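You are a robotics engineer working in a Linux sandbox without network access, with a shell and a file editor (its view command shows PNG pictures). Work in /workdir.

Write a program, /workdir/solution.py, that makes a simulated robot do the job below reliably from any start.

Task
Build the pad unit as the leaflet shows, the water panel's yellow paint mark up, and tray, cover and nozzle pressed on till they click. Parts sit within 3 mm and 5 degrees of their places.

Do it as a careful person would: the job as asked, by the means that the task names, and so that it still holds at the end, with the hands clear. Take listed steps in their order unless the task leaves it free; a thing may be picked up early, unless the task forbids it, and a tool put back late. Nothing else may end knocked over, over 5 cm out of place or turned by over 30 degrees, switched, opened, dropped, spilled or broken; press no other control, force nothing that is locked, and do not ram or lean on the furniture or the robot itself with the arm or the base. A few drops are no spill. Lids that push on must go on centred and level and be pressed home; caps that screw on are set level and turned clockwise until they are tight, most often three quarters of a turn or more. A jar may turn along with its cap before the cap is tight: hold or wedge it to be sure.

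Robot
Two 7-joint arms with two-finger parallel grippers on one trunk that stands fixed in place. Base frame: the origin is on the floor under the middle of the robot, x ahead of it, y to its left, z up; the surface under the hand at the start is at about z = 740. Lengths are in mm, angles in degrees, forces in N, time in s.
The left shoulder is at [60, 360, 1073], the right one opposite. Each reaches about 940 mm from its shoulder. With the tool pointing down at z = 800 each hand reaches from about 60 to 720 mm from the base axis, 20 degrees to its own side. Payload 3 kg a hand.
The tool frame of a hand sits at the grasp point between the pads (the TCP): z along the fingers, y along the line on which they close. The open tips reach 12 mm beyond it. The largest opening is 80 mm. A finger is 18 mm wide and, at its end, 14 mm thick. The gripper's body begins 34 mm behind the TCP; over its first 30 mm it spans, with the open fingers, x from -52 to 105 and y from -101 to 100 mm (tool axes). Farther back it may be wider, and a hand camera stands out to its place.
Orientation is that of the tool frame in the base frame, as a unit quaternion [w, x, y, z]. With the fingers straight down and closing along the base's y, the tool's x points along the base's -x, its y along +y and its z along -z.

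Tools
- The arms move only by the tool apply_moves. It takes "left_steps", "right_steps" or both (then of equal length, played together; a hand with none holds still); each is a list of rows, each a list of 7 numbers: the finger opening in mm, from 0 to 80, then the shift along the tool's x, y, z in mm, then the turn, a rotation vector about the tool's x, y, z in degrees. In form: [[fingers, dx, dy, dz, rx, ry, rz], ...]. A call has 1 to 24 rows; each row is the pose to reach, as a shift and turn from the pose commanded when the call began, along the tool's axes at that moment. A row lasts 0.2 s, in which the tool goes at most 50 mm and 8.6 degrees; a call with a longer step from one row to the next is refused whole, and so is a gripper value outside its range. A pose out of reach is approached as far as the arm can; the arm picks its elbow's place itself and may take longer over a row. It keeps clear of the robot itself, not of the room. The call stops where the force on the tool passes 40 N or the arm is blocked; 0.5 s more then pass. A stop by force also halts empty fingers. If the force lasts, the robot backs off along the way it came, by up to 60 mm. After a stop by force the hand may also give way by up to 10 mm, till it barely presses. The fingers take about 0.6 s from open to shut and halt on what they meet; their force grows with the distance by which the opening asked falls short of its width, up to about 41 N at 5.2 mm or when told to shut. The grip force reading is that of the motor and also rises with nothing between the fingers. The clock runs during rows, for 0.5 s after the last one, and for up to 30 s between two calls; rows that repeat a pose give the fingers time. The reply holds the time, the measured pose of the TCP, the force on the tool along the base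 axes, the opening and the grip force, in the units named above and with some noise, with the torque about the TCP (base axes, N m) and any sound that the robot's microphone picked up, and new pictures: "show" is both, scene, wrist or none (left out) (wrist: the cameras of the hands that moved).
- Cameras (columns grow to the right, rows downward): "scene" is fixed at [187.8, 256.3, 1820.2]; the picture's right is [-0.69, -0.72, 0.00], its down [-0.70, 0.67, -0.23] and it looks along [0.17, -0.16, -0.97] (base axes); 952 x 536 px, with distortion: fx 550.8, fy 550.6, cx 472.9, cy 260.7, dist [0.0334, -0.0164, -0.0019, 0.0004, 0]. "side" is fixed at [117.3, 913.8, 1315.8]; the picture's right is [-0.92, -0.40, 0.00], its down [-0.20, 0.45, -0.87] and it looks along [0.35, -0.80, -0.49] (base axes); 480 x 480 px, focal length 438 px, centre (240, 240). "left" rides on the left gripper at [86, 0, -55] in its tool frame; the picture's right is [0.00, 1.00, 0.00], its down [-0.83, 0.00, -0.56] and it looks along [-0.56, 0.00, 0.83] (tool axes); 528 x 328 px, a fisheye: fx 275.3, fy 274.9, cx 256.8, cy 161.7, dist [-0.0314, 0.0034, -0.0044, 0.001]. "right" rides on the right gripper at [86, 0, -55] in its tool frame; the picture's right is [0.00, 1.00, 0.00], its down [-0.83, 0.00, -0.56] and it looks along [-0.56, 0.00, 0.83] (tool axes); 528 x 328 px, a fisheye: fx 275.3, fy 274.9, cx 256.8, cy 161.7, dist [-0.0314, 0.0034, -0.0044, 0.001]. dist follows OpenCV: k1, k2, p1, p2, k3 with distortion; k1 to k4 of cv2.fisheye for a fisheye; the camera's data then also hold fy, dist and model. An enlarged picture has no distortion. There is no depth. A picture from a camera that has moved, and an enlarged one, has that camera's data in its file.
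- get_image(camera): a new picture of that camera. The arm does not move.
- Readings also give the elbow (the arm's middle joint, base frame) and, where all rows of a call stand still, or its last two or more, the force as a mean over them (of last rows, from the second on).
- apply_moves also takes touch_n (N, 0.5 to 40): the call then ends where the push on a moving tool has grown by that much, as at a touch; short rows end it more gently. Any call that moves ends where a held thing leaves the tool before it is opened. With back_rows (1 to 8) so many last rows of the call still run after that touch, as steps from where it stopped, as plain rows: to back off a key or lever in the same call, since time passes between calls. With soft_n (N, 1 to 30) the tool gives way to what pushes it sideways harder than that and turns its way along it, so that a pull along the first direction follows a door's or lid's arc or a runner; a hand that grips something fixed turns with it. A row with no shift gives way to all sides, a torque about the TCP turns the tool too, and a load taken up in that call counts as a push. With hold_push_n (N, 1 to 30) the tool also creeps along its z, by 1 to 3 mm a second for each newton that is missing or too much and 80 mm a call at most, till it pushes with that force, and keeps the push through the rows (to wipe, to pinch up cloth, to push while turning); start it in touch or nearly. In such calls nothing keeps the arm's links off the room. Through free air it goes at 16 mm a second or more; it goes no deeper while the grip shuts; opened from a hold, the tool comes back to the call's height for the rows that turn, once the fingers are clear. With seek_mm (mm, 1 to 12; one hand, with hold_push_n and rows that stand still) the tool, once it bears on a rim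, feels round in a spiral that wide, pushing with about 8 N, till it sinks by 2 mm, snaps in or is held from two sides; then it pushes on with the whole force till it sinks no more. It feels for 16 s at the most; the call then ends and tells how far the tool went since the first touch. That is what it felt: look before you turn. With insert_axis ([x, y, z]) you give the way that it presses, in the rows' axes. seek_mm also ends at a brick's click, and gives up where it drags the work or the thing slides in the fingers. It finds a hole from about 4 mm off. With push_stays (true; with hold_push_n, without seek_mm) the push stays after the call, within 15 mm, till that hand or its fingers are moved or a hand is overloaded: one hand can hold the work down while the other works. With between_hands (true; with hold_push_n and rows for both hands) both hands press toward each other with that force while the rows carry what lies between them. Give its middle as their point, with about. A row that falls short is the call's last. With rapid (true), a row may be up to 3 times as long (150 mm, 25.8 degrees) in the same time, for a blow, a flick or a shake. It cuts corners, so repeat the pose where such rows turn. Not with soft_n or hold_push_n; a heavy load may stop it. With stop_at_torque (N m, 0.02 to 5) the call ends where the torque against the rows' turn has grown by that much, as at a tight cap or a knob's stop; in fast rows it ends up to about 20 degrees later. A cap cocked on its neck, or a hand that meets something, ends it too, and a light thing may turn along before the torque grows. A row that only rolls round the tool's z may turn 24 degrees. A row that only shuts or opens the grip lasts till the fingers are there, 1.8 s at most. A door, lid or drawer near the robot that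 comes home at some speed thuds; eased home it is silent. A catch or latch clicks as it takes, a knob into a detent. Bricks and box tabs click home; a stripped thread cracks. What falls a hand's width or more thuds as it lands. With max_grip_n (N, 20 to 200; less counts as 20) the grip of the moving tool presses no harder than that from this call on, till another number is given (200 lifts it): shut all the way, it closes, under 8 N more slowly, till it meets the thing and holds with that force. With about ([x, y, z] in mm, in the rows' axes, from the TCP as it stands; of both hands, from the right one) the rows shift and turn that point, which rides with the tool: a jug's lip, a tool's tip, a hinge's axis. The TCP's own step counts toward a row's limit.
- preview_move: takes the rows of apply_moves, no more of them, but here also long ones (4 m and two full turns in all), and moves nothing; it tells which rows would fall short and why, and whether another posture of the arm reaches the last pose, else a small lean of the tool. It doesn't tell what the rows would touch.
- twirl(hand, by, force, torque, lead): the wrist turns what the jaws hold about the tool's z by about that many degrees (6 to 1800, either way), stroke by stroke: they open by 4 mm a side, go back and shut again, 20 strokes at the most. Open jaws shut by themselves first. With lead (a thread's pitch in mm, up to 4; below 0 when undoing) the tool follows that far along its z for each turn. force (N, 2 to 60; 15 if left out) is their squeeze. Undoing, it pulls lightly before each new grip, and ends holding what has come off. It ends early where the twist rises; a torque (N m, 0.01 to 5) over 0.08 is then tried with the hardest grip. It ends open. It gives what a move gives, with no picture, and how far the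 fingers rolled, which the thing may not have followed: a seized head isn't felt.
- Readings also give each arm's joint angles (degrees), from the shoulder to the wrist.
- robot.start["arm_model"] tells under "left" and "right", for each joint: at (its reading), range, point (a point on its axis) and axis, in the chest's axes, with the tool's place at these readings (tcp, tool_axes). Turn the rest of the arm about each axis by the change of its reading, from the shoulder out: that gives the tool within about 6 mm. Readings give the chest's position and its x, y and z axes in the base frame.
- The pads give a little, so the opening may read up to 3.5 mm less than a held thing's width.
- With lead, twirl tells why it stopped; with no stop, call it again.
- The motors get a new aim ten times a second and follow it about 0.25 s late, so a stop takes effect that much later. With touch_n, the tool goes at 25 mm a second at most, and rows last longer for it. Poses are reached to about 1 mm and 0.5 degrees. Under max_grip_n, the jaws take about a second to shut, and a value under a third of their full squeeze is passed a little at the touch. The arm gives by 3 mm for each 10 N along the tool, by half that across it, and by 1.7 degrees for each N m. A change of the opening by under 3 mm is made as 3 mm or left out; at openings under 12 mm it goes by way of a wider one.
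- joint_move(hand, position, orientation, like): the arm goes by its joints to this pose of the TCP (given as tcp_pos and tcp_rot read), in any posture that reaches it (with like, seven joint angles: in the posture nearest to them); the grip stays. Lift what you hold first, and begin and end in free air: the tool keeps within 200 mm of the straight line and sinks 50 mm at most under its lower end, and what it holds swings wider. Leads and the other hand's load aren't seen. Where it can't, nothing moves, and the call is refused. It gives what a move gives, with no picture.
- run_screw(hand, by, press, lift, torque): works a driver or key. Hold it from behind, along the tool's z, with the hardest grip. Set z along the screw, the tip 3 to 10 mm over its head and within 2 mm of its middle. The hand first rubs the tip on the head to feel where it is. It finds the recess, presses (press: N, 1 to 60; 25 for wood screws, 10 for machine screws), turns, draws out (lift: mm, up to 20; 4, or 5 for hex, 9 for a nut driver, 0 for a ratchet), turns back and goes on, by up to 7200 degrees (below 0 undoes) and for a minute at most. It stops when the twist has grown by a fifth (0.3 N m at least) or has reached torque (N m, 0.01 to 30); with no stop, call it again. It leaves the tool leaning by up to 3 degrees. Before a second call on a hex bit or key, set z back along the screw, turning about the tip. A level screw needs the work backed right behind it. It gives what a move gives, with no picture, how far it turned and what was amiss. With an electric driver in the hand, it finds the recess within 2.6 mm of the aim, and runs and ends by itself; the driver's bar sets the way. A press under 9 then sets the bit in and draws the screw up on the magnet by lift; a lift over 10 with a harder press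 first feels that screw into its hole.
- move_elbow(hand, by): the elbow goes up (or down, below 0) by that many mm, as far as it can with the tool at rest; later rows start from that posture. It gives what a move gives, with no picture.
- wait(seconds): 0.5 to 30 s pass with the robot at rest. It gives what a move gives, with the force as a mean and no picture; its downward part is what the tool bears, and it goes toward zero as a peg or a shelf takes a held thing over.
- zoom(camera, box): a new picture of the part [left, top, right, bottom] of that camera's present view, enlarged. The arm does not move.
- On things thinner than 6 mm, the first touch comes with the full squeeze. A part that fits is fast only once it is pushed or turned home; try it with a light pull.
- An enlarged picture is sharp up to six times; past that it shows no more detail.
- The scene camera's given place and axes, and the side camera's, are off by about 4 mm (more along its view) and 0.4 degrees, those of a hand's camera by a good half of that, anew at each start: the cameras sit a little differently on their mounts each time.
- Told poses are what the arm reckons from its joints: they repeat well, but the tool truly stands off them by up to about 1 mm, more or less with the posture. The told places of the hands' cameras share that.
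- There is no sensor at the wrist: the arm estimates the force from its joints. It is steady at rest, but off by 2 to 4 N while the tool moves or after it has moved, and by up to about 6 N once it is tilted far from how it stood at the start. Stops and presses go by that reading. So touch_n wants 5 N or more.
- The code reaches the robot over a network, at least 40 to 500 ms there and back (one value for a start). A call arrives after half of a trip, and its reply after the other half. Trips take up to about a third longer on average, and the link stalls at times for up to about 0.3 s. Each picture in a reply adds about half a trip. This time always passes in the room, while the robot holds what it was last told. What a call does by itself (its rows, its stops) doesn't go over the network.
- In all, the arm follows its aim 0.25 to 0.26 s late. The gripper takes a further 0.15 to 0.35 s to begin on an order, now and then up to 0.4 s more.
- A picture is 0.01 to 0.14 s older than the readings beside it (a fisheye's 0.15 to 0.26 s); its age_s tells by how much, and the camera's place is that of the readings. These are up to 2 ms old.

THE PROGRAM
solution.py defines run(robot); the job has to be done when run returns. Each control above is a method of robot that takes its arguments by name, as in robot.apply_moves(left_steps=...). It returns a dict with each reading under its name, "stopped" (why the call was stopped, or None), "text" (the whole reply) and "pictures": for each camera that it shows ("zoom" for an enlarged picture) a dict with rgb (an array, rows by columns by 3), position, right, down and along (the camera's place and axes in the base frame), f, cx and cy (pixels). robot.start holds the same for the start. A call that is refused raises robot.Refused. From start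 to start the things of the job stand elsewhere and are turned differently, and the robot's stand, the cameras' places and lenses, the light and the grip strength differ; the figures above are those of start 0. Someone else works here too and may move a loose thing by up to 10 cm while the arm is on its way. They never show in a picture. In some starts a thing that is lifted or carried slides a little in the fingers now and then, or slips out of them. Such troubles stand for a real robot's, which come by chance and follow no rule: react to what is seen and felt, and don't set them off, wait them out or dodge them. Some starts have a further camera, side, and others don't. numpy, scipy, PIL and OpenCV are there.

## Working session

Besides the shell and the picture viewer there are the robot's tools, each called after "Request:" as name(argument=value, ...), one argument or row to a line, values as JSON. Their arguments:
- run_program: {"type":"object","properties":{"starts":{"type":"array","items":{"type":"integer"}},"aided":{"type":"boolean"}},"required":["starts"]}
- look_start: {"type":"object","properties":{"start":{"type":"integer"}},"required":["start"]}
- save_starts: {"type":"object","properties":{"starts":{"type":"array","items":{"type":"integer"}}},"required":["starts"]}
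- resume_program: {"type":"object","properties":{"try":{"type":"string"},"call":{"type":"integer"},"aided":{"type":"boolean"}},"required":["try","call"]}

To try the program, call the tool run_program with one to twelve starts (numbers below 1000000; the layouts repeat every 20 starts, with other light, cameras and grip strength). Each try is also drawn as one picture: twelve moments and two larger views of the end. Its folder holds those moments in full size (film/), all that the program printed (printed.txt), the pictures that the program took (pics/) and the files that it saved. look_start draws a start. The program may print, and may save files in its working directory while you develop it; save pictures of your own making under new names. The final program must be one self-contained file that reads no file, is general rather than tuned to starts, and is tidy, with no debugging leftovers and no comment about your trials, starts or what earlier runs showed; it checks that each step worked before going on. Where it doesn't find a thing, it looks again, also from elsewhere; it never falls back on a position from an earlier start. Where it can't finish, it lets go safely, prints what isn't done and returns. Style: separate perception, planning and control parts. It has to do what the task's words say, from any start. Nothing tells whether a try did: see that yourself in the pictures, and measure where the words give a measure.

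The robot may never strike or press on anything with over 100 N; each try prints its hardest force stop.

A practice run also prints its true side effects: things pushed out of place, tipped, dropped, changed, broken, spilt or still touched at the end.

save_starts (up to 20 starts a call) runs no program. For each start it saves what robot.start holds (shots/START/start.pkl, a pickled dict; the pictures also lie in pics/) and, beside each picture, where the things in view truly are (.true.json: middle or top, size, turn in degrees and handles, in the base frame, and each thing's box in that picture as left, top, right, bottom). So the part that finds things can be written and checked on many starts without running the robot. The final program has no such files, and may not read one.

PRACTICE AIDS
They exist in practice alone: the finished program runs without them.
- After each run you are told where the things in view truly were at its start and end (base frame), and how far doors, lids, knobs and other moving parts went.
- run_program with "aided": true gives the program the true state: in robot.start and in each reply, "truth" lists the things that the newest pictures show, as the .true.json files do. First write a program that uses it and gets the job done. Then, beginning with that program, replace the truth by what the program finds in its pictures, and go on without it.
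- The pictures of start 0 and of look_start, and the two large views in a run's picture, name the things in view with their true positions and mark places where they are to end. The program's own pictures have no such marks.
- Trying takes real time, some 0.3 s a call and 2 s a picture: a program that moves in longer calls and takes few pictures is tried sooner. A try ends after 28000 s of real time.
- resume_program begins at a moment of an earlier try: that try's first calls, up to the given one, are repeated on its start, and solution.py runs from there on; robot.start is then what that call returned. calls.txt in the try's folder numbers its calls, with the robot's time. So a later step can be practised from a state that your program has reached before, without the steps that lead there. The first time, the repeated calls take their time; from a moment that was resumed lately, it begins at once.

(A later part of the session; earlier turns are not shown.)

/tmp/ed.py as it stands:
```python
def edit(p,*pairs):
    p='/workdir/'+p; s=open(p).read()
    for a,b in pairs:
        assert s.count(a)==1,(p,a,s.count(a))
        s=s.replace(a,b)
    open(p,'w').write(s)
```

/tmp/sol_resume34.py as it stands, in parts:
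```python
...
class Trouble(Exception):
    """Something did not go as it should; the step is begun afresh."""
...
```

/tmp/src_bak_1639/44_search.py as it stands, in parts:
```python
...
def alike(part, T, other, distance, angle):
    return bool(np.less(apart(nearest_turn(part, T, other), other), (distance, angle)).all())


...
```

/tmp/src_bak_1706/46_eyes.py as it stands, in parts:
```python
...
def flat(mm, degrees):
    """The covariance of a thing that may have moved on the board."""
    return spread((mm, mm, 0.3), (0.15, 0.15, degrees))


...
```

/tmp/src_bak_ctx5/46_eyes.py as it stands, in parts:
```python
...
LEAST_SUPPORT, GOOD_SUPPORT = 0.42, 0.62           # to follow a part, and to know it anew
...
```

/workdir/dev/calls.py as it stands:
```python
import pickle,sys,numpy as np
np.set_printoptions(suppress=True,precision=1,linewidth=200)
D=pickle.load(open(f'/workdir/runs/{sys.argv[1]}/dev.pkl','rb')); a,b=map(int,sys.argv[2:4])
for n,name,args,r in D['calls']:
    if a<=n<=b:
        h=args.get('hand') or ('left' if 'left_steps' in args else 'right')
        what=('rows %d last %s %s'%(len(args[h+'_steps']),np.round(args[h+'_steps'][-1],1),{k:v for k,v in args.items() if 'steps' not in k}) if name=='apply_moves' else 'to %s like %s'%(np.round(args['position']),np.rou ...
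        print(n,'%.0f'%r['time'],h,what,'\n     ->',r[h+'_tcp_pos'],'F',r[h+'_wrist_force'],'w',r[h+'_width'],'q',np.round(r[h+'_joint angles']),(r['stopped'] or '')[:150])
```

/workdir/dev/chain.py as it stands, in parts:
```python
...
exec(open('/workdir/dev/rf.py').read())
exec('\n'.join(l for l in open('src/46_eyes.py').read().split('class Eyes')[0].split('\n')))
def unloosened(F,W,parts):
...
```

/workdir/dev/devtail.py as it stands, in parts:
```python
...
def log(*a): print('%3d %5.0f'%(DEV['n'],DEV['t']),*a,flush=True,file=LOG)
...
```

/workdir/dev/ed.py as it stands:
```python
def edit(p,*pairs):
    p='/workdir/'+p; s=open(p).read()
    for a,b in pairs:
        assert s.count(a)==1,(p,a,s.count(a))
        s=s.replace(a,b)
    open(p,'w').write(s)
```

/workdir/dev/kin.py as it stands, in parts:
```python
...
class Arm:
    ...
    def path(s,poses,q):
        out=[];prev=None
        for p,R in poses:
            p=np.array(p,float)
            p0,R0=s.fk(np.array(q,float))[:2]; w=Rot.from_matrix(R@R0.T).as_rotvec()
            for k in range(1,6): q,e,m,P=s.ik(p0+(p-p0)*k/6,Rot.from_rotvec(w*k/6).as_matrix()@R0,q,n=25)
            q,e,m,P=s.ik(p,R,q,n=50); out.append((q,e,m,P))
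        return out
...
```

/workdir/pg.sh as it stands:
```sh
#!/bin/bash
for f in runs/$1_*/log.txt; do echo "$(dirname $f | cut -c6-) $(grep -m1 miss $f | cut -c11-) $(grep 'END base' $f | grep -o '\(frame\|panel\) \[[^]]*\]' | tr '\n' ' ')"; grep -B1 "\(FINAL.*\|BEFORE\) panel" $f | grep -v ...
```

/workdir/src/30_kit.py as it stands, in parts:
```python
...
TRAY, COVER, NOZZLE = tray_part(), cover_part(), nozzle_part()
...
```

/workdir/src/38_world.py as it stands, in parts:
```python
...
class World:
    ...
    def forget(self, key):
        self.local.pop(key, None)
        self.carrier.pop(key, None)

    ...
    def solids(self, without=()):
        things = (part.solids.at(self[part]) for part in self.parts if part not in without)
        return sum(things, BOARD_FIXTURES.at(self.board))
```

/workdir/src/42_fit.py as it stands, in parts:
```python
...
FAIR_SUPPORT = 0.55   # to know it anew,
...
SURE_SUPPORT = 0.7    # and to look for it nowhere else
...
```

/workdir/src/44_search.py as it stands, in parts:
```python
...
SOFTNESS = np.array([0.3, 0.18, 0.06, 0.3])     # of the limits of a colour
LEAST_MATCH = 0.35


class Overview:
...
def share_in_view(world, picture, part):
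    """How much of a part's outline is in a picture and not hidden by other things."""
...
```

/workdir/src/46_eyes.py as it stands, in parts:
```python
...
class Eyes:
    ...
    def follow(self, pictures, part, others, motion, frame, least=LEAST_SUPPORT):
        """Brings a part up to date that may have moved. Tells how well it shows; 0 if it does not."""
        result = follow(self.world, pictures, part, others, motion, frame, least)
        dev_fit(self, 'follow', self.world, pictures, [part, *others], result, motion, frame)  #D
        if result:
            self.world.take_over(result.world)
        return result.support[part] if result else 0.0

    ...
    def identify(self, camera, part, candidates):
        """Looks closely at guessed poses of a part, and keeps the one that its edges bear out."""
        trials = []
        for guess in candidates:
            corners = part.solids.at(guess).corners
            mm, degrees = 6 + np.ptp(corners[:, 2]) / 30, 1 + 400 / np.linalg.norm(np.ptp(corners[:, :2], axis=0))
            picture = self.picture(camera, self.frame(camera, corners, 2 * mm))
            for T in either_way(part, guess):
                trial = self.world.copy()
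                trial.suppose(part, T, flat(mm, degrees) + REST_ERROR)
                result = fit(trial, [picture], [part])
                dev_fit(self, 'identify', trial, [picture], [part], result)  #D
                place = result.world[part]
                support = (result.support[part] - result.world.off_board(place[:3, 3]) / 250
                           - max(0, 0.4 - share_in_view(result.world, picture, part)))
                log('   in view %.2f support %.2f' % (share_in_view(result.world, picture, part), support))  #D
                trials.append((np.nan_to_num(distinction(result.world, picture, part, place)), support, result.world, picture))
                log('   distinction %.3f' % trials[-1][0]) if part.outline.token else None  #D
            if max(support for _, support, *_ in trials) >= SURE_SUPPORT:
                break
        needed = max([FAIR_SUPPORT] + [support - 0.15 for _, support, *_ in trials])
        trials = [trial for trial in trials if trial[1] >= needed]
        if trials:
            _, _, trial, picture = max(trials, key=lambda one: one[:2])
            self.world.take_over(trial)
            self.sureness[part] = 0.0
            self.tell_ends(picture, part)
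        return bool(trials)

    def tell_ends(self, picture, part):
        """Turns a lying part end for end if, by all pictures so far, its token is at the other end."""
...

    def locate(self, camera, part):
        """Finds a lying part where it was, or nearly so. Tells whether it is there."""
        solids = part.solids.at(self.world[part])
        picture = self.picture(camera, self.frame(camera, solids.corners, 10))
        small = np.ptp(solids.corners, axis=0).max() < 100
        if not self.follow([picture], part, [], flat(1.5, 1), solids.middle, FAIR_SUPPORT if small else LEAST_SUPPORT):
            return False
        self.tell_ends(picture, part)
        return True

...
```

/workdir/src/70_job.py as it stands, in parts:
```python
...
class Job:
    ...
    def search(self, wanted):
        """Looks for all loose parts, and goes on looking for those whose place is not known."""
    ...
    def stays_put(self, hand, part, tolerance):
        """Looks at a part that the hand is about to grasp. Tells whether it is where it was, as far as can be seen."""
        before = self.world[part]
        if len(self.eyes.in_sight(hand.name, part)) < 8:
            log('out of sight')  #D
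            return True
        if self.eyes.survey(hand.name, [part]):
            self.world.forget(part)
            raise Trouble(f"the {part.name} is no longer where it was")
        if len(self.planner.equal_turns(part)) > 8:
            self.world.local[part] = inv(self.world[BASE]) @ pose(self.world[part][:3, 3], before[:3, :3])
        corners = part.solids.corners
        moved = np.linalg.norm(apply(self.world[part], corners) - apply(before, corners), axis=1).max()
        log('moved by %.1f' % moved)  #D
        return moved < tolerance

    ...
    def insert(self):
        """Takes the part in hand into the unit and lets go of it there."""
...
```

View /workdir/v/m.png

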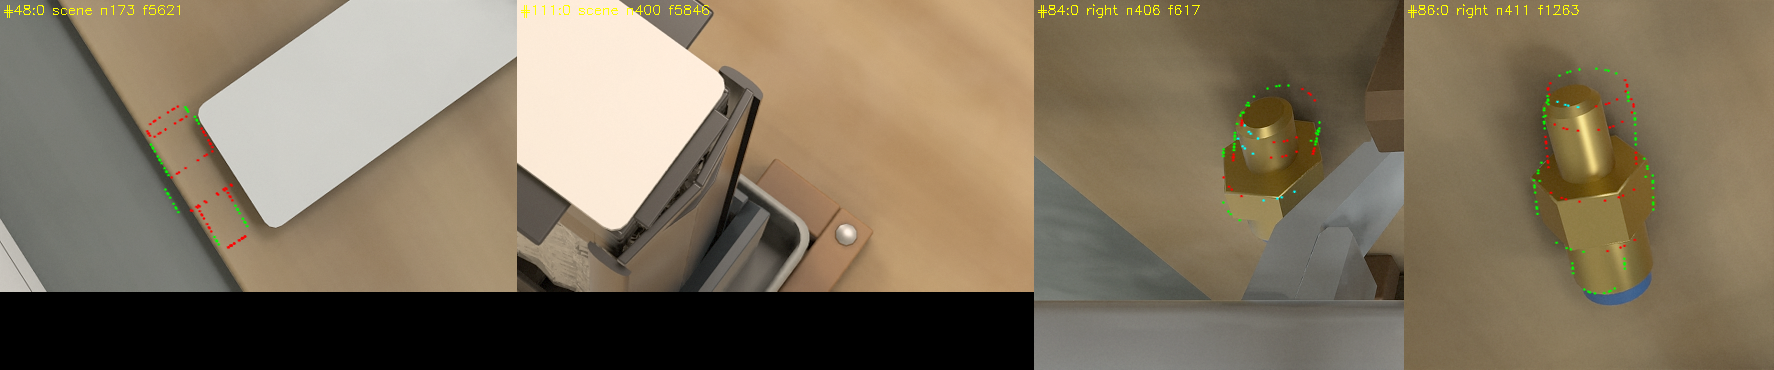

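```bash
cd /workdir && export OMP_NUM_THREADS=1; cat > /tmp/e3.py <<'E'
import sys; sys.path.insert(0,'dev')
from ed import edit
edit('src/44_search.py',
('''LEAST_MATCH = 0.35
''','''LEAST_MATCH = 0.35
LEAST_VIEW = 0.4      # the share of a part's outline that must be in view to tell whether it is there
'''))
edit('src/46_eyes.py',
('''rightly
''','''rightly
        self.mirages = []        # parts and places at which the scene camera alone is not believed
'''),
('''        for guess in candidates:
            corners''','''        for guess in candidates:
            corners'''),
('''max(0, 0.4 - share_in_view(result.world, picture, part)))
''','''max(0, LEAST_VIEW - share_in_view(result.world, picture, part)))
                if camera == "scene" and any(other is part and alike(part, place, T, 20, 181) for other, T in self.mirages):
                    support = 0.0
'''),
('''    def locate(self, camera, part):
        """Finds a lying part where it was, or nearly so. Tells whether it is there."""''',
'''    def disbelieve(self, part):
        """Forgets where a part lies, since it may have been mistaken for something else."""
        self.mirages.append((part, self.world[part]))
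        self.world.forget(part)

    def locate(self, camera, part):
        """Finds a lying part where it was, or nearly so. Tells whether it is there, as far as can be seen."""'''),
('''        small = np.ptp(solids.corners, axis=0).max() < 100
        if not self.follow([picture], part, [], flat(1.5, 1), solids.middle, FAIR_SUPPORT if small else LEAST_SUPPORT):
            return False
        self.tell_ends(picture, part)
''','''        least = FAIR_SUPPORT if np.ptp(solids.corners, axis=0).max() < 100 else LEAST_SUPPORT
        support = self.follow([picture], part, [], flat(1.5, 1), solids.middle, least)
        if not support:
            return camera == "scene" and share_in_view(self.world, picture, part) < LEAST_VIEW
        if part is NOZZLE and support < SURE_SUPPORT:
            self.identify(camera, part, [self.world[part]])
        self.tell_ends(picture, part)
'''))
edit('src/70_job.py',
('''            self.world.forget(part)
            raise Trouble(f"the {part.name} is no longer''','''            self.eyes.disbelieve(part)
            raise Trouble(f"the {part.name} is no longer'''),
('''                self.world.forget(part)
                raise Trouble(f"there is no room to grasp''','''                self.eyes.disbelieve(part)
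                raise Trouble(f"there is no room to grasp'''))
E
python /tmp/e3.py; ./build.sh dev; sed -i 's/grep -B1 "\\(FINAL.*/grep "gauge\\|miss panel" $f | cut -c11-150 | sed "s\/  *\/ \/g; s\/ y-*[0-9.]* t.\/\/g" | paste - - -; done/' pg.sh; cat pg.sh
```

```text
2464 solution.py
#!/bin/bash
for f in runs/$1_*/log.txt; do echo "$(dirname $f | cut -c6-) $(grep -m1 miss $f | cut -c11-) $(grep 'END base' $f | grep -o '\(frame\|panel\) \[[^]]*\]' | tr '\n' ' ')"; grep "gauge\|miss panel" $f | cut -c11-150 | sed "s/  */ /g; s/ y-*[0-9.]* t.//g" | paste - - -; done
```

Request:
run_program(
  starts=[80,81,82,83,84,85,86,87,88,89,79,74],
  aided=true,
)

```text
start 80: the program ran to its end; ended at 653 s after 430 calls; force stops 0; side effects: none; picture: runs/032_start80/film.png
truly, at the start (base frame, mm): drain strainer middle [353.0, -117.0, 764.0], turned -45.0 degrees; short pad frame middle [429.0, 407.0, 780.0], turned -90.0 degrees; small water panel middle [430.0, -230.0, 878.0], turned -30.0 degrees; black water tray middle [323.0, 119.0, 777.0], turned 72.0 degrees; splash cover middle [455.0, 407.0, 765.0], turned 0.0 degrees; feed nozzle middle [475.0, -163.0, 762.0], turned -156.0 degrees; blue work t-shirt middle [658.0, -408.0, 788.0], its own corners (two of the hem, then the upper outer ends) [[649.0, -315.0, 749.0], [677.0, -418.0, 746.0], [528.0, -327.0, 756.0], [717.0, -339.0, 745.0]], the middle of its top edge [626.0, -517.0, 749.0], 12% lying open; white laundry tote middle [635.0, -416.0, 777.0], turned -180.0 degrees; drain base middle [490.0, 85.0, 804.0], turned -90.0 degrees; pad kit board middle [430.0, 130.0, 761.0], turned -90.0 degrees
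truly, at the end (base frame, mm): drain strainer middle [490.0, 85.0, 770.0], turned -12.0 degrees; short pad frame middle [491.0, 85.0, 933.0], turned -90.0 degrees; small water panel middle [490.0, 86.0, 938.0], turned -90.0 degrees; black water tray middle [491.0, 85.0, 1065.0], turned -90.0 degrees; splash cover middle [491.0, 85.0, 1096.0], turned -90.0 degrees; feed nozzle middle [491.0, 85.0, 1117.0], turned 89.0 degrees
The pad unit is built.

start 81: the program ran to its end; ended at 1204 s after 811 calls; force stops 0; side effects: none; picture: runs/032_start81/film.png
truly, at the start (base frame, mm): drain strainer middle [398.0, -201.0, 764.0], turned -165.0 degrees; short pad frame middle [529.0, 357.0, 780.0], turned -90.0 degrees; small water panel middle [530.0, -280.0, 878.0], turned -35.0 degrees; black water tray middle [474.0, -12.0, 777.0], turned -97.0 degrees; splash cover middle [555.0, 357.0, 765.0], turned 0.0 degrees; feed nozzle middle [471.0, -180.0, 762.0], turned -66.0 degrees; pad kit board middle [530.0, 80.0, 761.0], turned -90.0 degrees; drain base middle [590.0, 35.0, 804.0], turned -90.0 degrees; pad leaflet middle [868.0, 298.0, 873.0], turned -85.0 degrees; red plug middle [624.0, 538.0, 747.0], turned -90.0 degrees
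truly, at the end (base frame, mm): drain strainer middle [589.0, 35.0, 770.0], turned -152.0 degrees; short pad frame middle [590.0, 34.0, 933.0], turned -90.0 degrees; small water panel middle [589.0, 33.0, 938.0], turned -90.0 degrees; black water tray middle [590.0, 34.0, 1065.0], turned -90.0 degrees; splash cover middle [590.0, 34.0, 1096.0], turned -90.0 degrees; feed nozzle middle [550.0, -54.0, 796.0], turned 87.0 degrees
Trouble: the tray slipped out of the fingers.
Trouble: the nozzle slipped out of the fingers.
Trouble: the nozzle was not found.
Trouble: the nozzle was not found.
Trouble: the nozzle was not found.
Trouble: the nozzle was not found.
Trouble: the nozzle was not found.
Trouble: the nozzle was not found.
Trouble: the nozzle was not found.
Not mounted: nozzle

start 82: the program ran to its end; ended at 687 s after 462 calls; force stops 0; side effects: none; picture: runs/032_start82/film.png
truly, at the start (base frame, mm): drain strainer middle [486.0, -315.0, 764.0], turned 78.0 degrees; short pad frame middle [579.0, 207.0, 780.0], turned -90.0 degrees; small water panel middle [580.0, -430.0, 878.0], turned -37.0 degrees; black water tray middle [448.0, -145.0, 777.0], turned -85.0 degrees; splash cover middle [605.0, 207.0, 765.0], turned 0.0 degrees; feed nozzle middle [565.0, -12.0, 762.0], turned 179.0 degrees; pad kit board middle [580.0, -70.0, 761.0], turned -90.0 degrees; drain base middle [640.0, -115.0, 804.0], turned -90.0 degrees
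truly, at the end (base frame, mm): drain strainer middle [639.0, -115.0, 770.0], turned 139.0 degrees; short pad frame middle [640.0, -116.0, 933.0], turned -90.0 degrees; small water panel middle [641.0, -115.0, 938.0], turned -90.0 degrees; black water tray middle [640.0, -116.0, 1065.0], turned -90.0 degrees; splash cover middle [640.0, -116.0, 1096.0], turned -90.0 degrees; feed nozzle middle [640.0, -116.0, 1117.0], turned 90.0 degrees
The pad unit is built.

start 83: the program ran to its end; ended at 584 s after 462 calls; force stops 0; side effects: none; picture: runs/032_start83/film.png
truly, at the start (base frame, mm): drain strainer middle [491.0, -212.0, 764.0], turned -103.0 degrees; short pad frame middle [529.0, 357.0, 780.0], turned -90.0 degrees; small water panel middle [530.0, -280.0, 878.0], turned -32.0 degrees; black water tray middle [430.0, 35.0, 777.0], turned -90.0 degrees; splash cover middle [555.0, 357.0, 765.0], turned 0.0 degrees; feed nozzle middle [513.0, -92.0, 762.0], turned -69.0 degrees; drain base middle [590.0, 35.0, 804.0], turned -90.0 degrees; pad kit board middle [530.0, 80.0, 761.0], turned -90.0 degrees
truly, at the end (base frame, mm): drain strainer middle [590.0, 36.0, 770.0], turned -153.0 degrees; short pad frame middle [589.0, 35.0, 933.0], turned -90.0 degrees; small water panel middle [589.0, 35.0, 938.0], turned -90.0 degrees; black water tray middle [589.0, 35.0, 1065.0], turned -90.0 degrees; splash cover middle [589.0, 35.0, 1096.0], turned -90.0 degrees; feed nozzle middle [589.0, 35.0, 1117.0], turned 90.0 degrees
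Trouble: the panel did not sit well.
The pad unit is built.

start 84: the program ran to its end; ended at 733 s after 542 calls; force stops 0; side effects: none; picture: runs/032_start84/film.png
truly, at the start (base frame, mm): drain strainer middle [528.0, -350.0, 764.0], turned 52.0 degrees; short pad frame middle [479.0, 207.0, 780.0], turned -90.0 degrees; small water panel middle [480.0, -430.0, 878.0], turned -28.0 degrees; black water tray middle [378.0, -150.0, 777.0], turned 97.0 degrees; splash cover middle [505.0, 207.0, 765.0], turned 0.0 degrees; feed nozzle middle [466.0, -132.0, 762.0], turned 87.0 degrees; pad kit board middle [480.0, -70.0, 761.0], turned -90.0 degrees; drain base middle [540.0, -115.0, 804.0], turned -90.0 degrees
truly, at the end (base frame, mm): drain strainer middle [541.0, -115.0, 770.0], turned 84.0 degrees; short pad frame middle [540.0, -115.0, 933.0], turned -90.0 degrees; small water panel middle [539.0, -115.0, 938.0], turned -90.0 degrees; black water tray middle [540.0, -115.0, 1065.0], turned -90.0 degrees; splash cover middle [540.0, -115.0, 1096.0], turned -90.0 degrees; feed nozzle middle [540.0, -115.0, 1117.0], turned 90.0 degrees
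Trouble: the panel did not sit well.
The pad unit is built.

start 85: the program ran to its end; ended at 692 s after 553 calls; force stops 0; side effects: none; picture: runs/032_start85/film.png
truly, at the start (base frame, mm): drain strainer middle [414.0, -208.0, 764.0], turned 7.0 degrees; short pad frame middle [479.0, 307.0, 780.0], turned -90.0 degrees; small water panel middle [480.0, -330.0, 878.0], turned -64.0 degrees; black water tray middle [349.0, -38.0, 777.0], turned 102.0 degrees; splash cover middle [505.0, 307.0, 765.0], turned 0.0 degrees; feed nozzle middle [368.0, -265.0, 762.0], turned -73.0 degrees; drain base middle [540.0, -15.0, 804.0], turned -90.0 degrees; pad kit board middle [480.0, 30.0, 761.0], turned -90.0 degrees; blue work t-shirt middle [708.0, -508.0, 788.0], its own corners (two of the hem, then the upper outer ends) [[699.0, -415.0, 749.0], [727.0, -519.0, 746.0], [578.0, -428.0, 756.0], [767.0, -439.0, 745.0]], the middle of its top edge [675.0, -617.0, 749.0], 12% lying open; pad leaflet middle [832.0, 147.0, 873.0], turned -99.0 degrees; white laundry tote middle [685.0, -516.0, 777.0], turned -180.0 degrees
truly, at the end (base frame, mm): drain strainer middle [540.0, -14.0, 770.0], turned 16.0 degrees; short pad frame middle [540.0, -13.0, 933.0], turned -90.0 degrees; small water panel middle [540.0, -13.0, 938.0], turned -90.0 degrees; black water tray middle [540.0, -13.0, 1065.0], turned -90.0 degrees; splash cover middle [540.0, -13.0, 1096.0], turned -90.0 degrees; feed nozzle middle [540.0, -13.0, 1117.0], turned -91.0 degrees
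Trouble: the panel did not sit well.
Trouble: the nozzle slipped out of the fingers.
The pad unit is built.

start 86: the program ran to its end; ended at 670 s after 526 calls; force stops 1, the hardest at 40 N; side effects: none; picture: runs/032_start86/film.png
truly, at the start (base frame, mm): drain strainer middle [298.0, -209.0, 764.0], turned -23.0 degrees; short pad frame middle [429.0, 357.0, 780.0], turned -90.0 degrees; small water panel middle [430.0, -280.0, 878.0], turned -40.0 degrees; black water tray middle [330.0, 35.0, 777.0], turned -90.0 degrees; splash cover middle [455.0, 357.0, 765.0], turned 0.0 degrees; feed nozzle middle [393.0, -139.0, 762.0], turned 38.0 degrees; pad leaflet middle [725.0, 214.0, 873.0], turned -93.0 degrees; drain base middle [490.0, 35.0, 804.0], turned -90.0 degrees; pad kit board middle [430.0, 80.0, 761.0], turned -90.0 degrees; blue work t-shirt middle [658.0, -458.0, 788.0], its own corners (two of the hem, then the upper outer ends) [[649.0, -365.0, 749.0], [677.0, -469.0, 746.0], [528.0, -378.0, 756.0], [717.0, -389.0, 745.0]], the middle of its top edge [625.0, -567.0, 749.0], 12% lying open; white laundry tote middle [635.0, -466.0, 777.0], turned -180.0 degrees
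truly, at the end (base frame, mm): drain strainer middle [490.0, 36.0, 770.0], turned -17.0 degrees; short pad frame middle [490.0, 36.0, 933.0], turned -90.0 degrees; small water panel middle [491.0, 36.0, 938.0], turned 90.0 degrees; black water tray middle [490.0, 36.0, 1065.0], turned -90.0 degrees; splash cover middle [490.0, 36.0, 1096.0], turned -90.0 degrees; feed nozzle middle [490.0, 36.0, 1117.0], turned 90.0 degrees
Trouble: the left hand was stopped: stopped in row 11 (left hand): the force on the tool passed its limit at 40 N (the readings are from after the stop); the commanded pose is now the measured one.
Trouble: the panel did not sit well.
The pad unit is built.

start 87: the program ran to its end; ended at 794 s after 558 calls; force stops 0; side effects: none; picture: runs/032_start87/film.png
truly, at the start (base frame, mm): drain strainer middle [464.0, -275.0, 764.0], turned -105.0 degrees; short pad frame middle [529.0, 257.0, 780.0], turned -90.0 degrees; small water panel middle [530.0, -380.0, 878.0], turned -31.0 degrees; black water tray middle [430.0, -65.0, 777.0], turned -90.0 degrees; splash cover middle [555.0, 257.0, 765.0], turned 0.0 degrees; feed nozzle middle [560.0, -312.0, 762.0], turned -16.0 degrees; blue work t-shirt middle [758.0, -558.0, 788.0], its own corners (two of the hem, then the upper outer ends) [[749.0, -464.0, 749.0], [777.0, -568.0, 746.0], [628.0, -477.0, 756.0], [817.0, -489.0, 745.0]], the middle of its top edge [726.0, -667.0, 749.0], 12% lying open; white laundry tote middle [735.0, -566.0, 777.0], turned -180.0 degrees; drain base middle [590.0, -65.0, 804.0], turned -90.0 degrees; pad kit board middle [530.0, -20.0, 761.0], turned -90.0 degrees
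truly, at the end (base frame, mm): drain strainer middle [591.0, -65.0, 770.0], turned -76.0 degrees; short pad frame middle [591.0, -64.0, 933.0], turned -90.0 degrees; small water panel middle [590.0, -64.0, 938.0], turned -90.0 degrees; black water tray middle [591.0, -64.0, 1065.0], turned -90.0 degrees; splash cover middle [591.0, -64.0, 1096.0], turned -90.0 degrees; feed nozzle middle [591.0, -64.0, 1117.0], turned 33.0 degrees
Trouble: the panel did not sit well.
Trouble: the nozzle slipped out of the fingers.
Trouble: the nozzle slipped out of the fingers.
The pad unit is built.

start 88: the program ran to its end; ended at 637 s after 525 calls; force stops 0; side effects: none; picture: runs/032_start88/film.png
truly, at the start (base frame, mm): drain strainer middle [564.0, -323.0, 764.0], turned 104.0 degrees; short pad frame middle [529.0, 257.0, 780.0], turned -90.0 degrees; small water panel middle [530.0, -380.0, 878.0], turned -34.0 degrees; black water tray middle [430.0, -65.0, 777.0], turned -90.0 degrees; splash cover middle [555.0, 257.0, 765.0], turned 0.0 degrees; feed nozzle middle [473.0, -232.0, 762.0], turned 66.0 degrees; drain base middle [590.0, -65.0, 804.0], turned -90.0 degrees; pad kit board middle [530.0, -20.0, 761.0], turned -90.0 degrees; pad leaflet middle [840.0, 179.0, 873.0], turned -97.0 degrees
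truly, at the end (base frame, mm): drain strainer middle [590.0, -66.0, 770.0], turned 165.0 degrees; short pad frame middle [591.0, -65.0, 933.0], turned -90.0 degrees; small water panel middle [590.0, -66.0, 938.0], turned -90.0 degrees; black water tray middle [591.0, -65.0, 1065.0], turned -90.0 degrees; splash cover middle [591.0, -65.0, 1096.0], turned -90.0 degrees; feed nozzle middle [591.0, -65.0, 1117.0], turned 89.0 degrees
Trouble: the panel did not sit well.
The pad unit is built.

start 89: the program ran to its end; ended at 796 s after 520 calls; force stops 0; side effects: none; picture: runs/032_start89/film.png
truly, at the start (base frame, mm): drain strainer middle [468.0, -330.0, 764.0], turned -101.0 degrees; short pad frame middle [429.0, 207.0, 780.0], turned -90.0 degrees; small water panel middle [430.0, -430.0, 878.0], turned -29.0 degrees; black water tray middle [370.0, -82.0, 777.0], turned 95.0 degrees; splash cover middle [455.0, 207.0, 765.0], turned 0.0 degrees; feed nozzle middle [316.0, -275.0, 762.0], turned 12.0 degrees; pad leaflet middle [800.0, 21.0, 873.0], turned -101.0 degrees; drain base middle [490.0, -115.0, 804.0], turned -90.0 degrees; pad kit board middle [430.0, -70.0, 761.0], turned -90.0 degrees
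truly, at the end (base frame, mm): drain strainer middle [490.0, -115.0, 770.0], turned -48.0 degrees; short pad frame middle [491.0, -114.0, 933.0], turned -90.0 degrees; small water panel middle [491.0, -113.0, 938.0], turned -90.0 degrees; black water tray middle [491.0, -114.0, 1065.0], turned -90.0 degrees; splash cover middle [491.0, -114.0, 1096.0], turned -90.0 degrees; feed nozzle middle [491.0, -113.0, 1117.0], turned 101.0 degrees
The pad unit is built.

start 79: the program ran to its end; ended at 625 s after 489 calls; force stops 0; side effects: none; picture: runs/032_start79/film.png
truly, at the start (base frame, mm): drain strainer middle [359.0, -186.0, 764.0], turned 89.0 degrees; short pad frame middle [429.0, 307.0, 780.0], turned -90.0 degrees; small water panel middle [430.0, -330.0, 878.0], turned -59.0 degrees; black water tray middle [306.0, 0.0, 777.0], turned -68.0 degrees; splash cover middle [455.0, 307.0, 765.0], turned 0.0 degrees; feed nozzle middle [311.0, -198.0, 762.0], turned 95.0 degrees; drain base middle [490.0, -15.0, 804.0], turned -90.0 degrees; pad kit board middle [430.0, 30.0, 761.0], turned -90.0 degrees; blue work t-shirt middle [658.0, -508.0, 788.0], its own corners (two of the hem, then the upper outer ends) [[649.0, -415.0, 749.0], [677.0, -518.0, 746.0], [528.0, -427.0, 756.0], [717.0, -439.0, 745.0]], the middle of its top edge [626.0, -617.0, 749.0], 12% lying open; white laundry tote middle [635.0, -516.0, 777.0], turned -180.0 degrees; pad leaflet middle [808.0, 156.0, 873.0], turned -97.0 degrees
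truly, at the end (base frame, mm): drain strainer middle [490.0, -14.0, 770.0], turned 77.0 degrees; short pad frame middle [490.0, -15.0, 933.0], turned -90.0 degrees; small water panel middle [491.0, -14.0, 938.0], turned 90.0 degrees; black water tray middle [490.0, -15.0, 1065.0], turned -90.0 degrees; splash cover middle [490.0, -15.0, 1096.0], turned -90.0 degrees; feed nozzle middle [490.0, -14.0, 1117.0], turned 90.0 degrees
Trouble: the panel did not sit well.
The pad unit is built.

start 74: the program ran to its end; ended at 608 s after 486 calls; force stops 0; side effects: none; picture: runs/032_start74/film.png
truly, at the start (base frame, mm): drain strainer middle [501.0, -175.0, 764.0], turned 177.0 degrees; short pad frame middle [529.0, 307.0, 780.0], turned -90.0 degrees; small water panel middle [530.0, -330.0, 878.0], turned -33.0 degrees; black water tray middle [414.0, -68.0, 777.0], turned -85.0 degrees; splash cover middle [555.0, 307.0, 765.0], turned 0.0 degrees; feed nozzle middle [574.0, -202.0, 762.0], turned -98.0 degrees; drain base middle [590.0, -15.0, 804.0], turned -90.0 degrees; pad kit board middle [530.0, 30.0, 761.0], turned -90.0 degrees
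truly, at the end (base frame, mm): drain strainer middle [591.0, -15.0, 770.0], turned -178.0 degrees; short pad frame middle [590.0, -13.0, 933.0], turned -90.0 degrees; small water panel middle [592.0, -12.0, 938.0], turned -90.0 degrees; black water tray middle [590.0, -13.0, 1065.0], turned -90.0 degrees; splash cover middle [591.0, -13.0, 1096.0], turned -90.0 degrees; feed nozzle middle [591.0, -13.0, 1117.0], turned 91.0 degrees
Trouble: the cover slipped out of the fingers.
The pad unit is built.
```

```bash
cd /workdir; ./pg.sh 032; grep -B9 -A12 "TROUBLE the nozzle slipped" runs/032_start81/log.txt | cut -c1-200; grep -B9 -A8 "TROUBLE the left hand was" runs/032_start86/log.txt | sed 's/follow [^ ]* //' | cut -c1-250
```

```text
032_start74 miss [2.27 1.92] frame [  0.   1. 129.] panel [  2.   2. 134.] 
gauge [ 1.62 -122.98] [ 1.17 124.31]	gauged T-B[ 1.6 1. -0.3] T-B[ 1. 0.7 -0.1]	miss panel 1.5
032_start79 miss [-2.43 -0.52] frame [  0.   0. 129.] panel [  1.   1. 134.] 
gauge [ 2.65 -122.96] [ 2.72 124. ]	gauged T-B[ 1.1 0.2 -0.4] T-B[ 1.8 -0.3 -0.2]	miss panel 2.7
gauge [ 1.46 -123.21] [ 1.54 123.8 ]	gauged T-B[ 0.7 0.3 -0.2] T-B[ 1.2 -0.4 -0. ]	miss panel 1.5
032_start80 miss [-1.01  0.31] frame [  1.  -1. 129.] panel [  0.   0. 134.] 
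gauge [ -0.73 -123.23] [ -0.68 124.1 ]	gauged T-B[-0.8 0.8 -0.5] T-B[-0.5 0.2 -0.3]	miss panel 0.8
032_start81 miss [-1.12 -1.25] frame [  0.  -1. 129.] panel [ -1.  -2. 134.] 
gauge [ -1.52 -125.15] [ -1.42 122.61]	gauged T-B[-0. -0.5 -0.1] T-B[-0.5 0.3 0.1]	miss panel 1.9
032_start82 miss [1.81 1.77] frame [  0.  -1. 129.] panel [  1.   0. 134.] 
gauge [ 1.51 -121.56] [ 0.27 125.34]	gauged T-B[ 0.4 0.1 -0.2] T-B[ 0.3 -0. 0. ]	miss panel 2.1
032_start83 miss [ 1.58 -1.33] frame [ -1.  -1. 129.] panel [ -1.  -1. 134.] 
gauge [ 1.53 -124.45] [ 2.41 122.63]	gauged T-B[ 1.1 0.6 -0.2] T-B[1.1 0.7 0. ]	miss panel 2.2
gauge [ 1.09 -123.69] [ 0.18 123.55]	gauged T-B[ 0.6 0.7 -0.2] T-B[ 0.3 0.6 -0. ]	miss panel 1.0
032_start84 miss [-0.18 -2.48] frame [  0.   0. 129.] panel [ -1.   0. 134.] 
gauge [ -2.37 -125.48] [ -2.24 121.52]	gauged T-B[-0.5 -0.1 -0.5] T-B[-0.8 -0.1 -0.3]	miss panel 4.0
gauge [ -0.21 -123.22] [ -0.05 123.84]	gauged T-B[-1. -0.6 -0.5] T-B[-1.1 -0.3 -0.3]	miss panel 0.5
032_start85 miss [1.79 1.96] frame [  0.   2. 129.] panel [  0.   2. 134.] 
gauge [ 0.97 -121.32] [ 1.57 125.86]	gauged T-B[ 0. 0. -0.3] T-B[-0.7 -0.7 -0.1]	miss panel 3.0
gauge [ 0.15 -122.72] [ -0.69 123.92]	gauged T-B[-0.1 0.4 -0.5] T-B[-0.4 0. -0.3]	miss panel 0.7
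032_start86 miss [0.49 1.86] frame [  0.   1. 129.] panel [  1.   1. 134.] 
gauge [ -0.85 -126.53] [ -0.05 120.03]	gauged T-B[ 0.2 -1. -0.7] T-B[ 0.7 -1.2 -0.5]	miss panel 3.3
gauge [ 0.86 -124.51] [ 2.31 122.61]	gauged T-B[-0.1 0.2 -0.8] T-B[ 0.5 -0.8 -0.6]	miss panel 1.8
032_start87 miss [1.9  1.63] frame [  1.   1. 129.] panel [  0.   1. 134.] 
gauge [ 1.54 -121.54] [ 0.39 125.5 ]	gauged T-B[ 0. -0.9 -0.1] T-B[-0. -0.9 0.1]	miss panel 2.2
gauge [ -0.44 -123.12] [ -1.17 123.96]	gauged T-B[ 0.5 -0.2 -0.3] T-B[ 0.7 -0.7 -0.1]	miss panel 1.3
032_start88 miss [-2.24 -1.18] frame [  1.   0. 129.] panel [  0.  -1. 134.] 
gauge [ -1.45 -124.28] [ -1.94 122.76]	gauged T-B[ 0.5 -0.7 -0.2] T-B[-0.2 -0.5 -0. ]	miss panel 2.1
gauge [ -0.56 -123.94] [ -1.33 123.08]	gauged T-B[ 0.7 -0.1 -0.2] T-B[-0.3 0.5 -0. ]	miss panel 1.5
032_start89 miss [0.46 1.2 ] frame [  1.   1. 129.] panel [  1.   2. 134.] 
gauge [ 0.18 -122.59] [ -0.15 124.28]	gauged T-B[-0.2 0.2 -0.4] T-B[-0.2 0. -0.2]	miss panel 0.8
427   654 follow left 3 8.9s 106.0 want [54 38  0 98  0 44 78] off 1.4
429   656 #94 follow 0.82:-0*,0.82:-5,0.83:-10 l nozzle 0.82 d0.4/0.0 T-B[-0.3 -0.4  0.1] y-66.0 t90
429   656 moved by 0.4
434   665 #95 follow 0.79:-1*,0.78:-6,0.77:-12 l nozzle 0.79 d0.1/0.0 T-B[-0.3 -0.5  0.1] y-66.0 t90
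434   665 moved by 0.1
436   669 grip left nozzle 15.7 34.1 [-0.1 -1.1  0.5]
438   674 #96 follow 0.00:0,0.00:-3,0.00:-6 NONE  nozzle 0.00 d0.0/0.0 T-B[  0.2  -1.  -79.8] y-66.0 t90
441   680 TEXT ['heard: thud', 'stopped (left hand): the held thing left the tool; the commanded pose is now the measured one']
441   680 aim reset left joint_move [ 4.6  1.9  3.3  1.3 -1.2  3. ]
442   682 TROUBLE the nozzle slipped out of the fingers
445   689 follow left 2 4.3s 82.0 want [-28 -32   0 131   0  81 -28] off 0.4
448   693 views right 96 [([-17, 30, 398], -20.0, -19.1), ([-14, 25, 329], -20.0, -19.0), ([-21, 36, 478], -20.0, -19.0)]
451   700 follow right 3 6.8s 78.0 want [ 50  -4   0 126 -31  73 -57] off 2.5
455   706 follow right 3 5.3s 76.0 want [-28 -32   0 131   0  81 -28] off 0.3
455   706 views left 100 [([7, -41, 478], -20.0, -19.1), ([27, 10, 329], -20.0, -19.1), ([-7, -41, 478], -20.0, -19.0)]
457   711 follow left 2 4.8s 59.0 want [ 32  -6   0 115 -23  92 -45] off 0.7
460   712 #97 identify l nozzle 0.51 d12.1/9.5 T-B[ -67.4 -651.9   46. ] y87.0 t74
460   712    in view 0.43 support 0.15
460   712    distinction 0.000
460   712 #98 identify l nozzle 0.36 d1.8/0.4 T-B[ -67.3 -638.3   46. ] y87.0 t74
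460   712    in view 0.74 support -0.01
460   712    distinction 0.254
 40    46 #21 l strainer 0.76 d0.6/0.0 T-B[ 0.1 -0.7  0.1] y-22.0 t0
 42    50 3 3.8s 39.0 want [ 38  21  -1 137  -6  10  13] off 1.1
 44    51 #22 l strainer 0.76 d0.6/0.5 T-B[ 1.3 -0.5 -0.3] y-17.0 t0; base 0.70 d0.7/0.1 T-B[ 1.4 -0.4  0. ] y-90.0 t0
 44    51 views right 0 []
 47    51 #23 lrs strainer 0.85 d0.4/0.4 T-B[ 1.2 -0.6 -0.6] y-17.0 t0; base 0.73 d0.4/0.1 T-B[ 1.  -0.5  0. ] y-90.0 t0
 47    51   > strainer off [-0.3 -1.7 44.6  0.6  0.8  0.1] doubt [0.26 0.29 0.19] ('slid', array([-0.9,  0. , -0. , -0.1,  0.8,  0. ]))
 52    57 #24 lrs strainer 0.88 d0.1/0.0 T-B[ 0.9 -0.9  0.1] y-17.0 t1; base 0.68 d0.4/0.0 T-B[ 0.7 -0.7 -0. ] y-90.0 t0
 52    57   > strainer off [-0.2  0.3 13.9  0.1  0.   0.1] doubt [0.24 0.29 0.19] ('slid', array([-0.8, -0. ,  0.1, -0.1,  0.8,  0. ]))
 53    60 TEXT ['stops so far: 1, the hardest at 40 N', 'stopped in row 11 (left hand): the force on the tool passed its limit at 40 N (the readings are from after the stop); the commanded pose is now the measured one']
 53    60 TROUBLE the left hand was stopped: stopped in row 11 (left hand): the force on the tool passed its limit at 40 N (the readings are from after the stop); the commanded pose is now the measured one
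 54    63 TEXT ['stops so far: 1, the hardest at 40 N']
 56    64 #25 l strainer 0.82 d0.2/0.2 T-B[ 0.5 -0.8 -0.1] y-17.0 t1; base 0.74 d0.3/0.0 T-B[ 1.  -0.6 -0. ] y-90.0 t0
 56    64 views right 0 []
 59    64 #26 lrs strainer 0.86 d0.3/0.1 T-B[ 0.7 -0.9 -0.3] y-17.0 t1; base 0.74 d0.1/0.0 T-B[ 1.1 -0.5 -0. ] y-90.0 t0
 59    64   > strainer off [ 0.4  0.4 44.3  0.2  0.3  0.1] doubt [0.23 0.26 0.18] ('slid', array([-1. , -0. , -0. , -0.1,  1.1,  0. ]))
 60    68 TEXT ['stops so far: 1, the hardest at 40 N']
 64    69 #27 lrs strainer 0.88 d0.1/0.1 T-B[ 1.4 -1.2 -0.1] y-17.0 t1; base 0.67 d0.3/0.0 T-B[ 0.9 -0.7 -0. ] y-90.0 t0
 64    69   > strainer off [-0.5 -0.5 14.1  0.2  0.2  0.1] doubt [0.23 0.28 0.18] ('slid', array([-0.8, -0. ,  0. , -0.1,  1. ,  0. ]))
```

View /workdir/runs/032_start81/film.png

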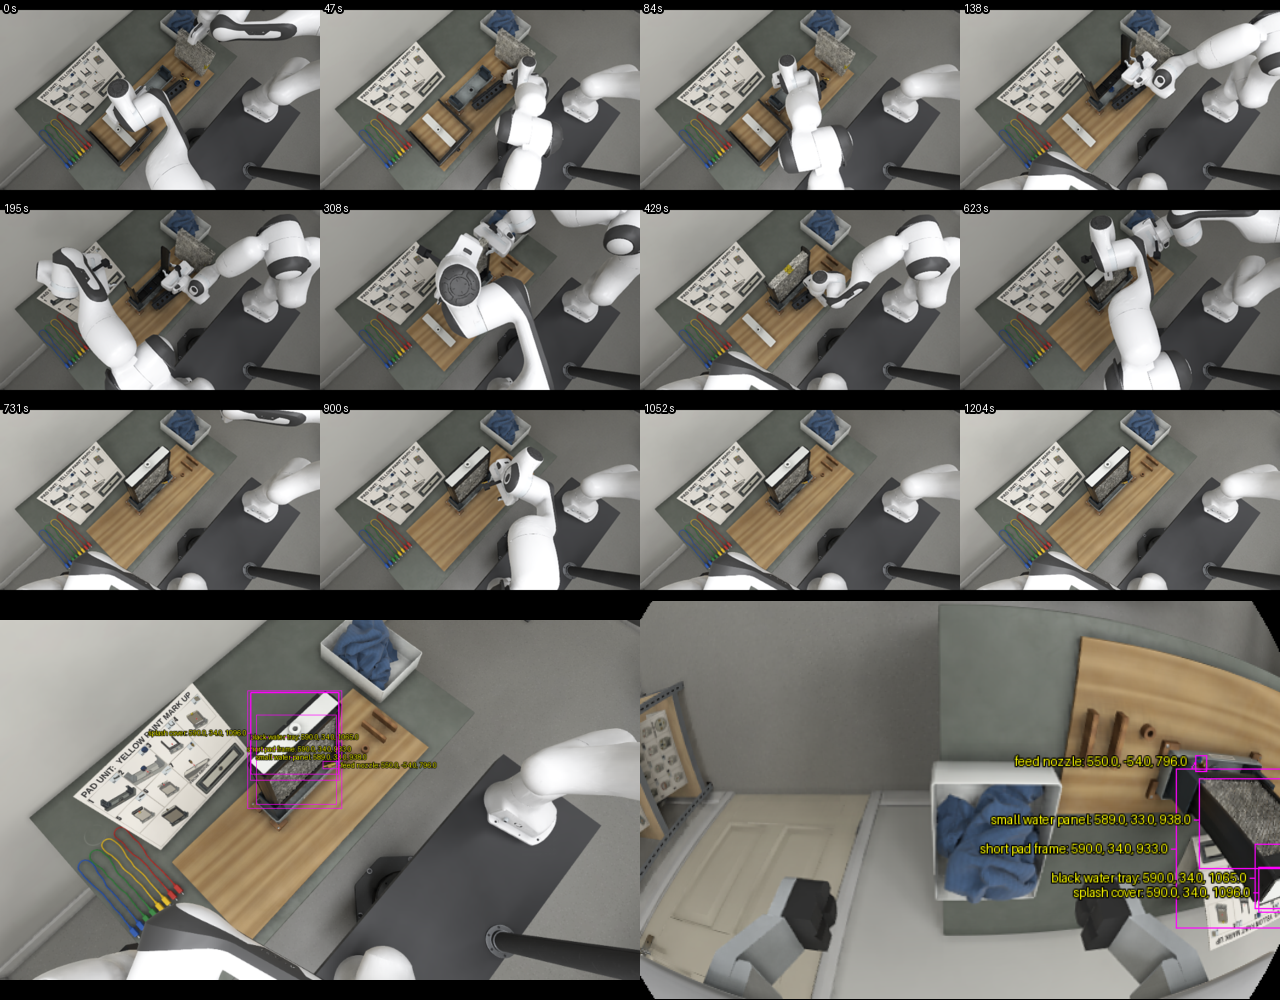

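```bash
cd /workdir && export OMP_NUM_THREADS=1; python dev/calls.py 032_start86 48 68 | cut -c1-260; cat > /tmp/t4.py <<'E'
import glob,re,collections
G=collections.Counter(); S=collections.Counter()
for f in sorted(glob.glob('runs/02[2-9]*/log.txt')+glob.glob('runs/03*/log.txt')):
    plan={}; grip=None
    for l in open(f):
        m=re.match(r'\s*(\d+)\s+(\d+) (plan|aside|second|again) (\w+) \(.*?array\(\[([^\]]+)\]\), ([\d.]+)',l)
        if m: plan[m[3]]=(re.sub(r'[ .]','',m[5]),m[6])
        m=re.match(r'\s*(\d+)\s+(\d+) grip (\w+) (\w+) ([\d.]+) ([\d.]+)',l)
        if m:
            grip=(int(m[1]),int(m[2]),m[4],float(m[5]),float(m[6])); kind=(m[4],'side' if m[4]=='nozzle' and 14<float(m[5])<17 else 'other' if m[4]=='nozzle' else ''); G[kind]+=1
        m=re.match(r'\s*(\d+)\s+(\d+) TEXT.*left the tool',l)
        if m: S[kind]+=1; print(f.split('/')[1],grip,'after',int(m[1])-grip[0],'calls',int(m[2])-grip[1],'s',re.search(r'row \d+|$',l)[0],'thud' in l,plan.get('plan') if kind[1]=='side' else '')
print([(k,G[k],S[k]) for k in G])
E
python /tmp/t4.py
```

```text
48 56 left rows 9 last [ 0.   7.3  0.9 29.6  0.1 -0.9 -0.1] {'touch_n': 8.0} 
     -> [488.0, 36.8, 795.4] F [0.7, 0.5, -0.5] w 36.0 q [ 38.  26.  -2. 137.  -8.   4.  14.] 
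53 60 left rows 14 last [ 0.   4.9  0.3 22.4 -0.  -0.   0. ] {'touch_n': 8.0} 
     -> [488.3, 36.6, 782.3] F [0.2, 1.1, 0.1] w 36.0 q [ 38.  28.  -2. 136.  -8.   3.  15.] stopped in row 11 (left hand): the force on the tool passed its limit at 40 N (the readings are from after the stop); the commanded pose is now the me
54 63 left rows 10 last [  0.   -9.6  -0.  -42.1  -0.   -0.   -0. ] {} 
     -> [488.2, 36.8, 825.4] F [0.0, 0.6, -0.2] w 36.0 q [ 37.  21.  -1. 138.  -8.   8.  14.] 
60 68 left rows 9 last [ 0.   6.9 -0.3 29.3  0.  -0.3 -0. ] {'touch_n': 8.0} 
     -> [487.5, 35.9, 795.5] F [0.0, -0.6, 0.6] w 36.0 q [ 38.  26.  -2. 137.  -8.   4.  15.] 
65 73 left rows 14 last [ 0.   5.2  0.4 22.3 -0.   0.1  0. ] {'touch_n': 8.0} 
     -> [488.2, 36.7, 782.2] F [0.6, 0.5, 1.0] w 36.0 q [ 38.  28.  -2. 136.  -8.   3.  15.] stopped in row 12 (left hand): the force on the tool changed by as much as was asked; the commanded pose now lies on the row's line, as far along as t
022_start23 (298, 363, 'tray', 70.2, 37.8) after 5 calls 7 s  False 
023_start20 (36, 43, 'strainer', 35.8, 35.6) after 2 calls 3 s row 7 False 
024_start30 (421, 505, 'nozzle', 15.5, 35.7) after 4 calls 8 s  True ('3,0,22,-0,-90,-0', '30.5')
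024_start39 (418, 523, 'cover', 26.0, 42.1) after 2 calls 4 s row 9 False 
025_start34 (294, 350, 'tray', 70.0, 38.8) after 2 calls 4 s row 9 False 
025_start44 (441, 554, 'nozzle', 15.7, 28.4) after 5 calls 8 s  True ('3,0,22,-0,-90,-0', '30.5')
028_start56 (418, 598, 'nozzle', 15.6, 40.1) after 4 calls 9 s  True ('3,0,22,-0,-90,-0', '30.5')
028_start56 (582, 882, 'nozzle', 15.6, 40.2) after 4 calls 8 s  True ('3,0,22,-0,-90,-0', '30.5')
028_start58 (421, 497, 'nozzle', 15.5, 35.1) after 2 calls 3 s row 7 False ('3,0,22,-0,-90,-0', '30.5')
030_start57 (441, 612, 'nozzle', 15.6, 34.4) after 2 calls 3 s row 5 False ('3,0,22,-0,-90,-0', '30.5')
030_start62 (426, 546, 'nozzle', 15.6, 45.3) after 2 calls 4 s row 9 False ('3,0,22,-0,-90,-0', '30.5')
031_start76 (467, 588, 'nozzle', 15.5, 38.0) after 3 calls 6 s  True ('3,0,22,-0,-90,-0', '30.5')
031_start77 (528, 792, 'nozzle', 15.6, 37.6) after 3 calls 7 s  False ('3,0,22,-0,-90,-0', '30.5')
032_start74 (348, 406, 'cover', 26.0, 41.8) after 5 calls 8 s  True 
032_start81 (282, 429, 'tray', 14.5, 33.8) after 5 calls 8 s  False 
032_start81 (436, 669, 'nozzle', 15.7, 34.1) after 5 calls 11 s  True ('3,0,22,-0,-90,-0', '30.5')
032_start85 (496, 602, 'nozzle', 15.6, 32.6) after 2 calls 4 s row 9 False ('3,0,22,-0,-90,-0', '30.5')
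032_start87 (478, 666, 'nozzle', 15.5, 39.1) after 3 calls 6 s  True ('3,0,22,-0,-90,-0', '30.5')
032_start87 (501, 705, 'nozzle', 15.5, 38.8) after 2 calls 3 s row 9 False ('3,0,22,-0,-90,-0', '30.5')
[(('strainer', ''), 83, 1), (('frame', ''), 69, 0), (('panel', ''), 141, 0), (('tray', ''), 74, 3), (('cover', ''), 67, 2), (('nozzle', 'side'), 77, 13), (('nozzle', 'other'), 40, 0)]
```

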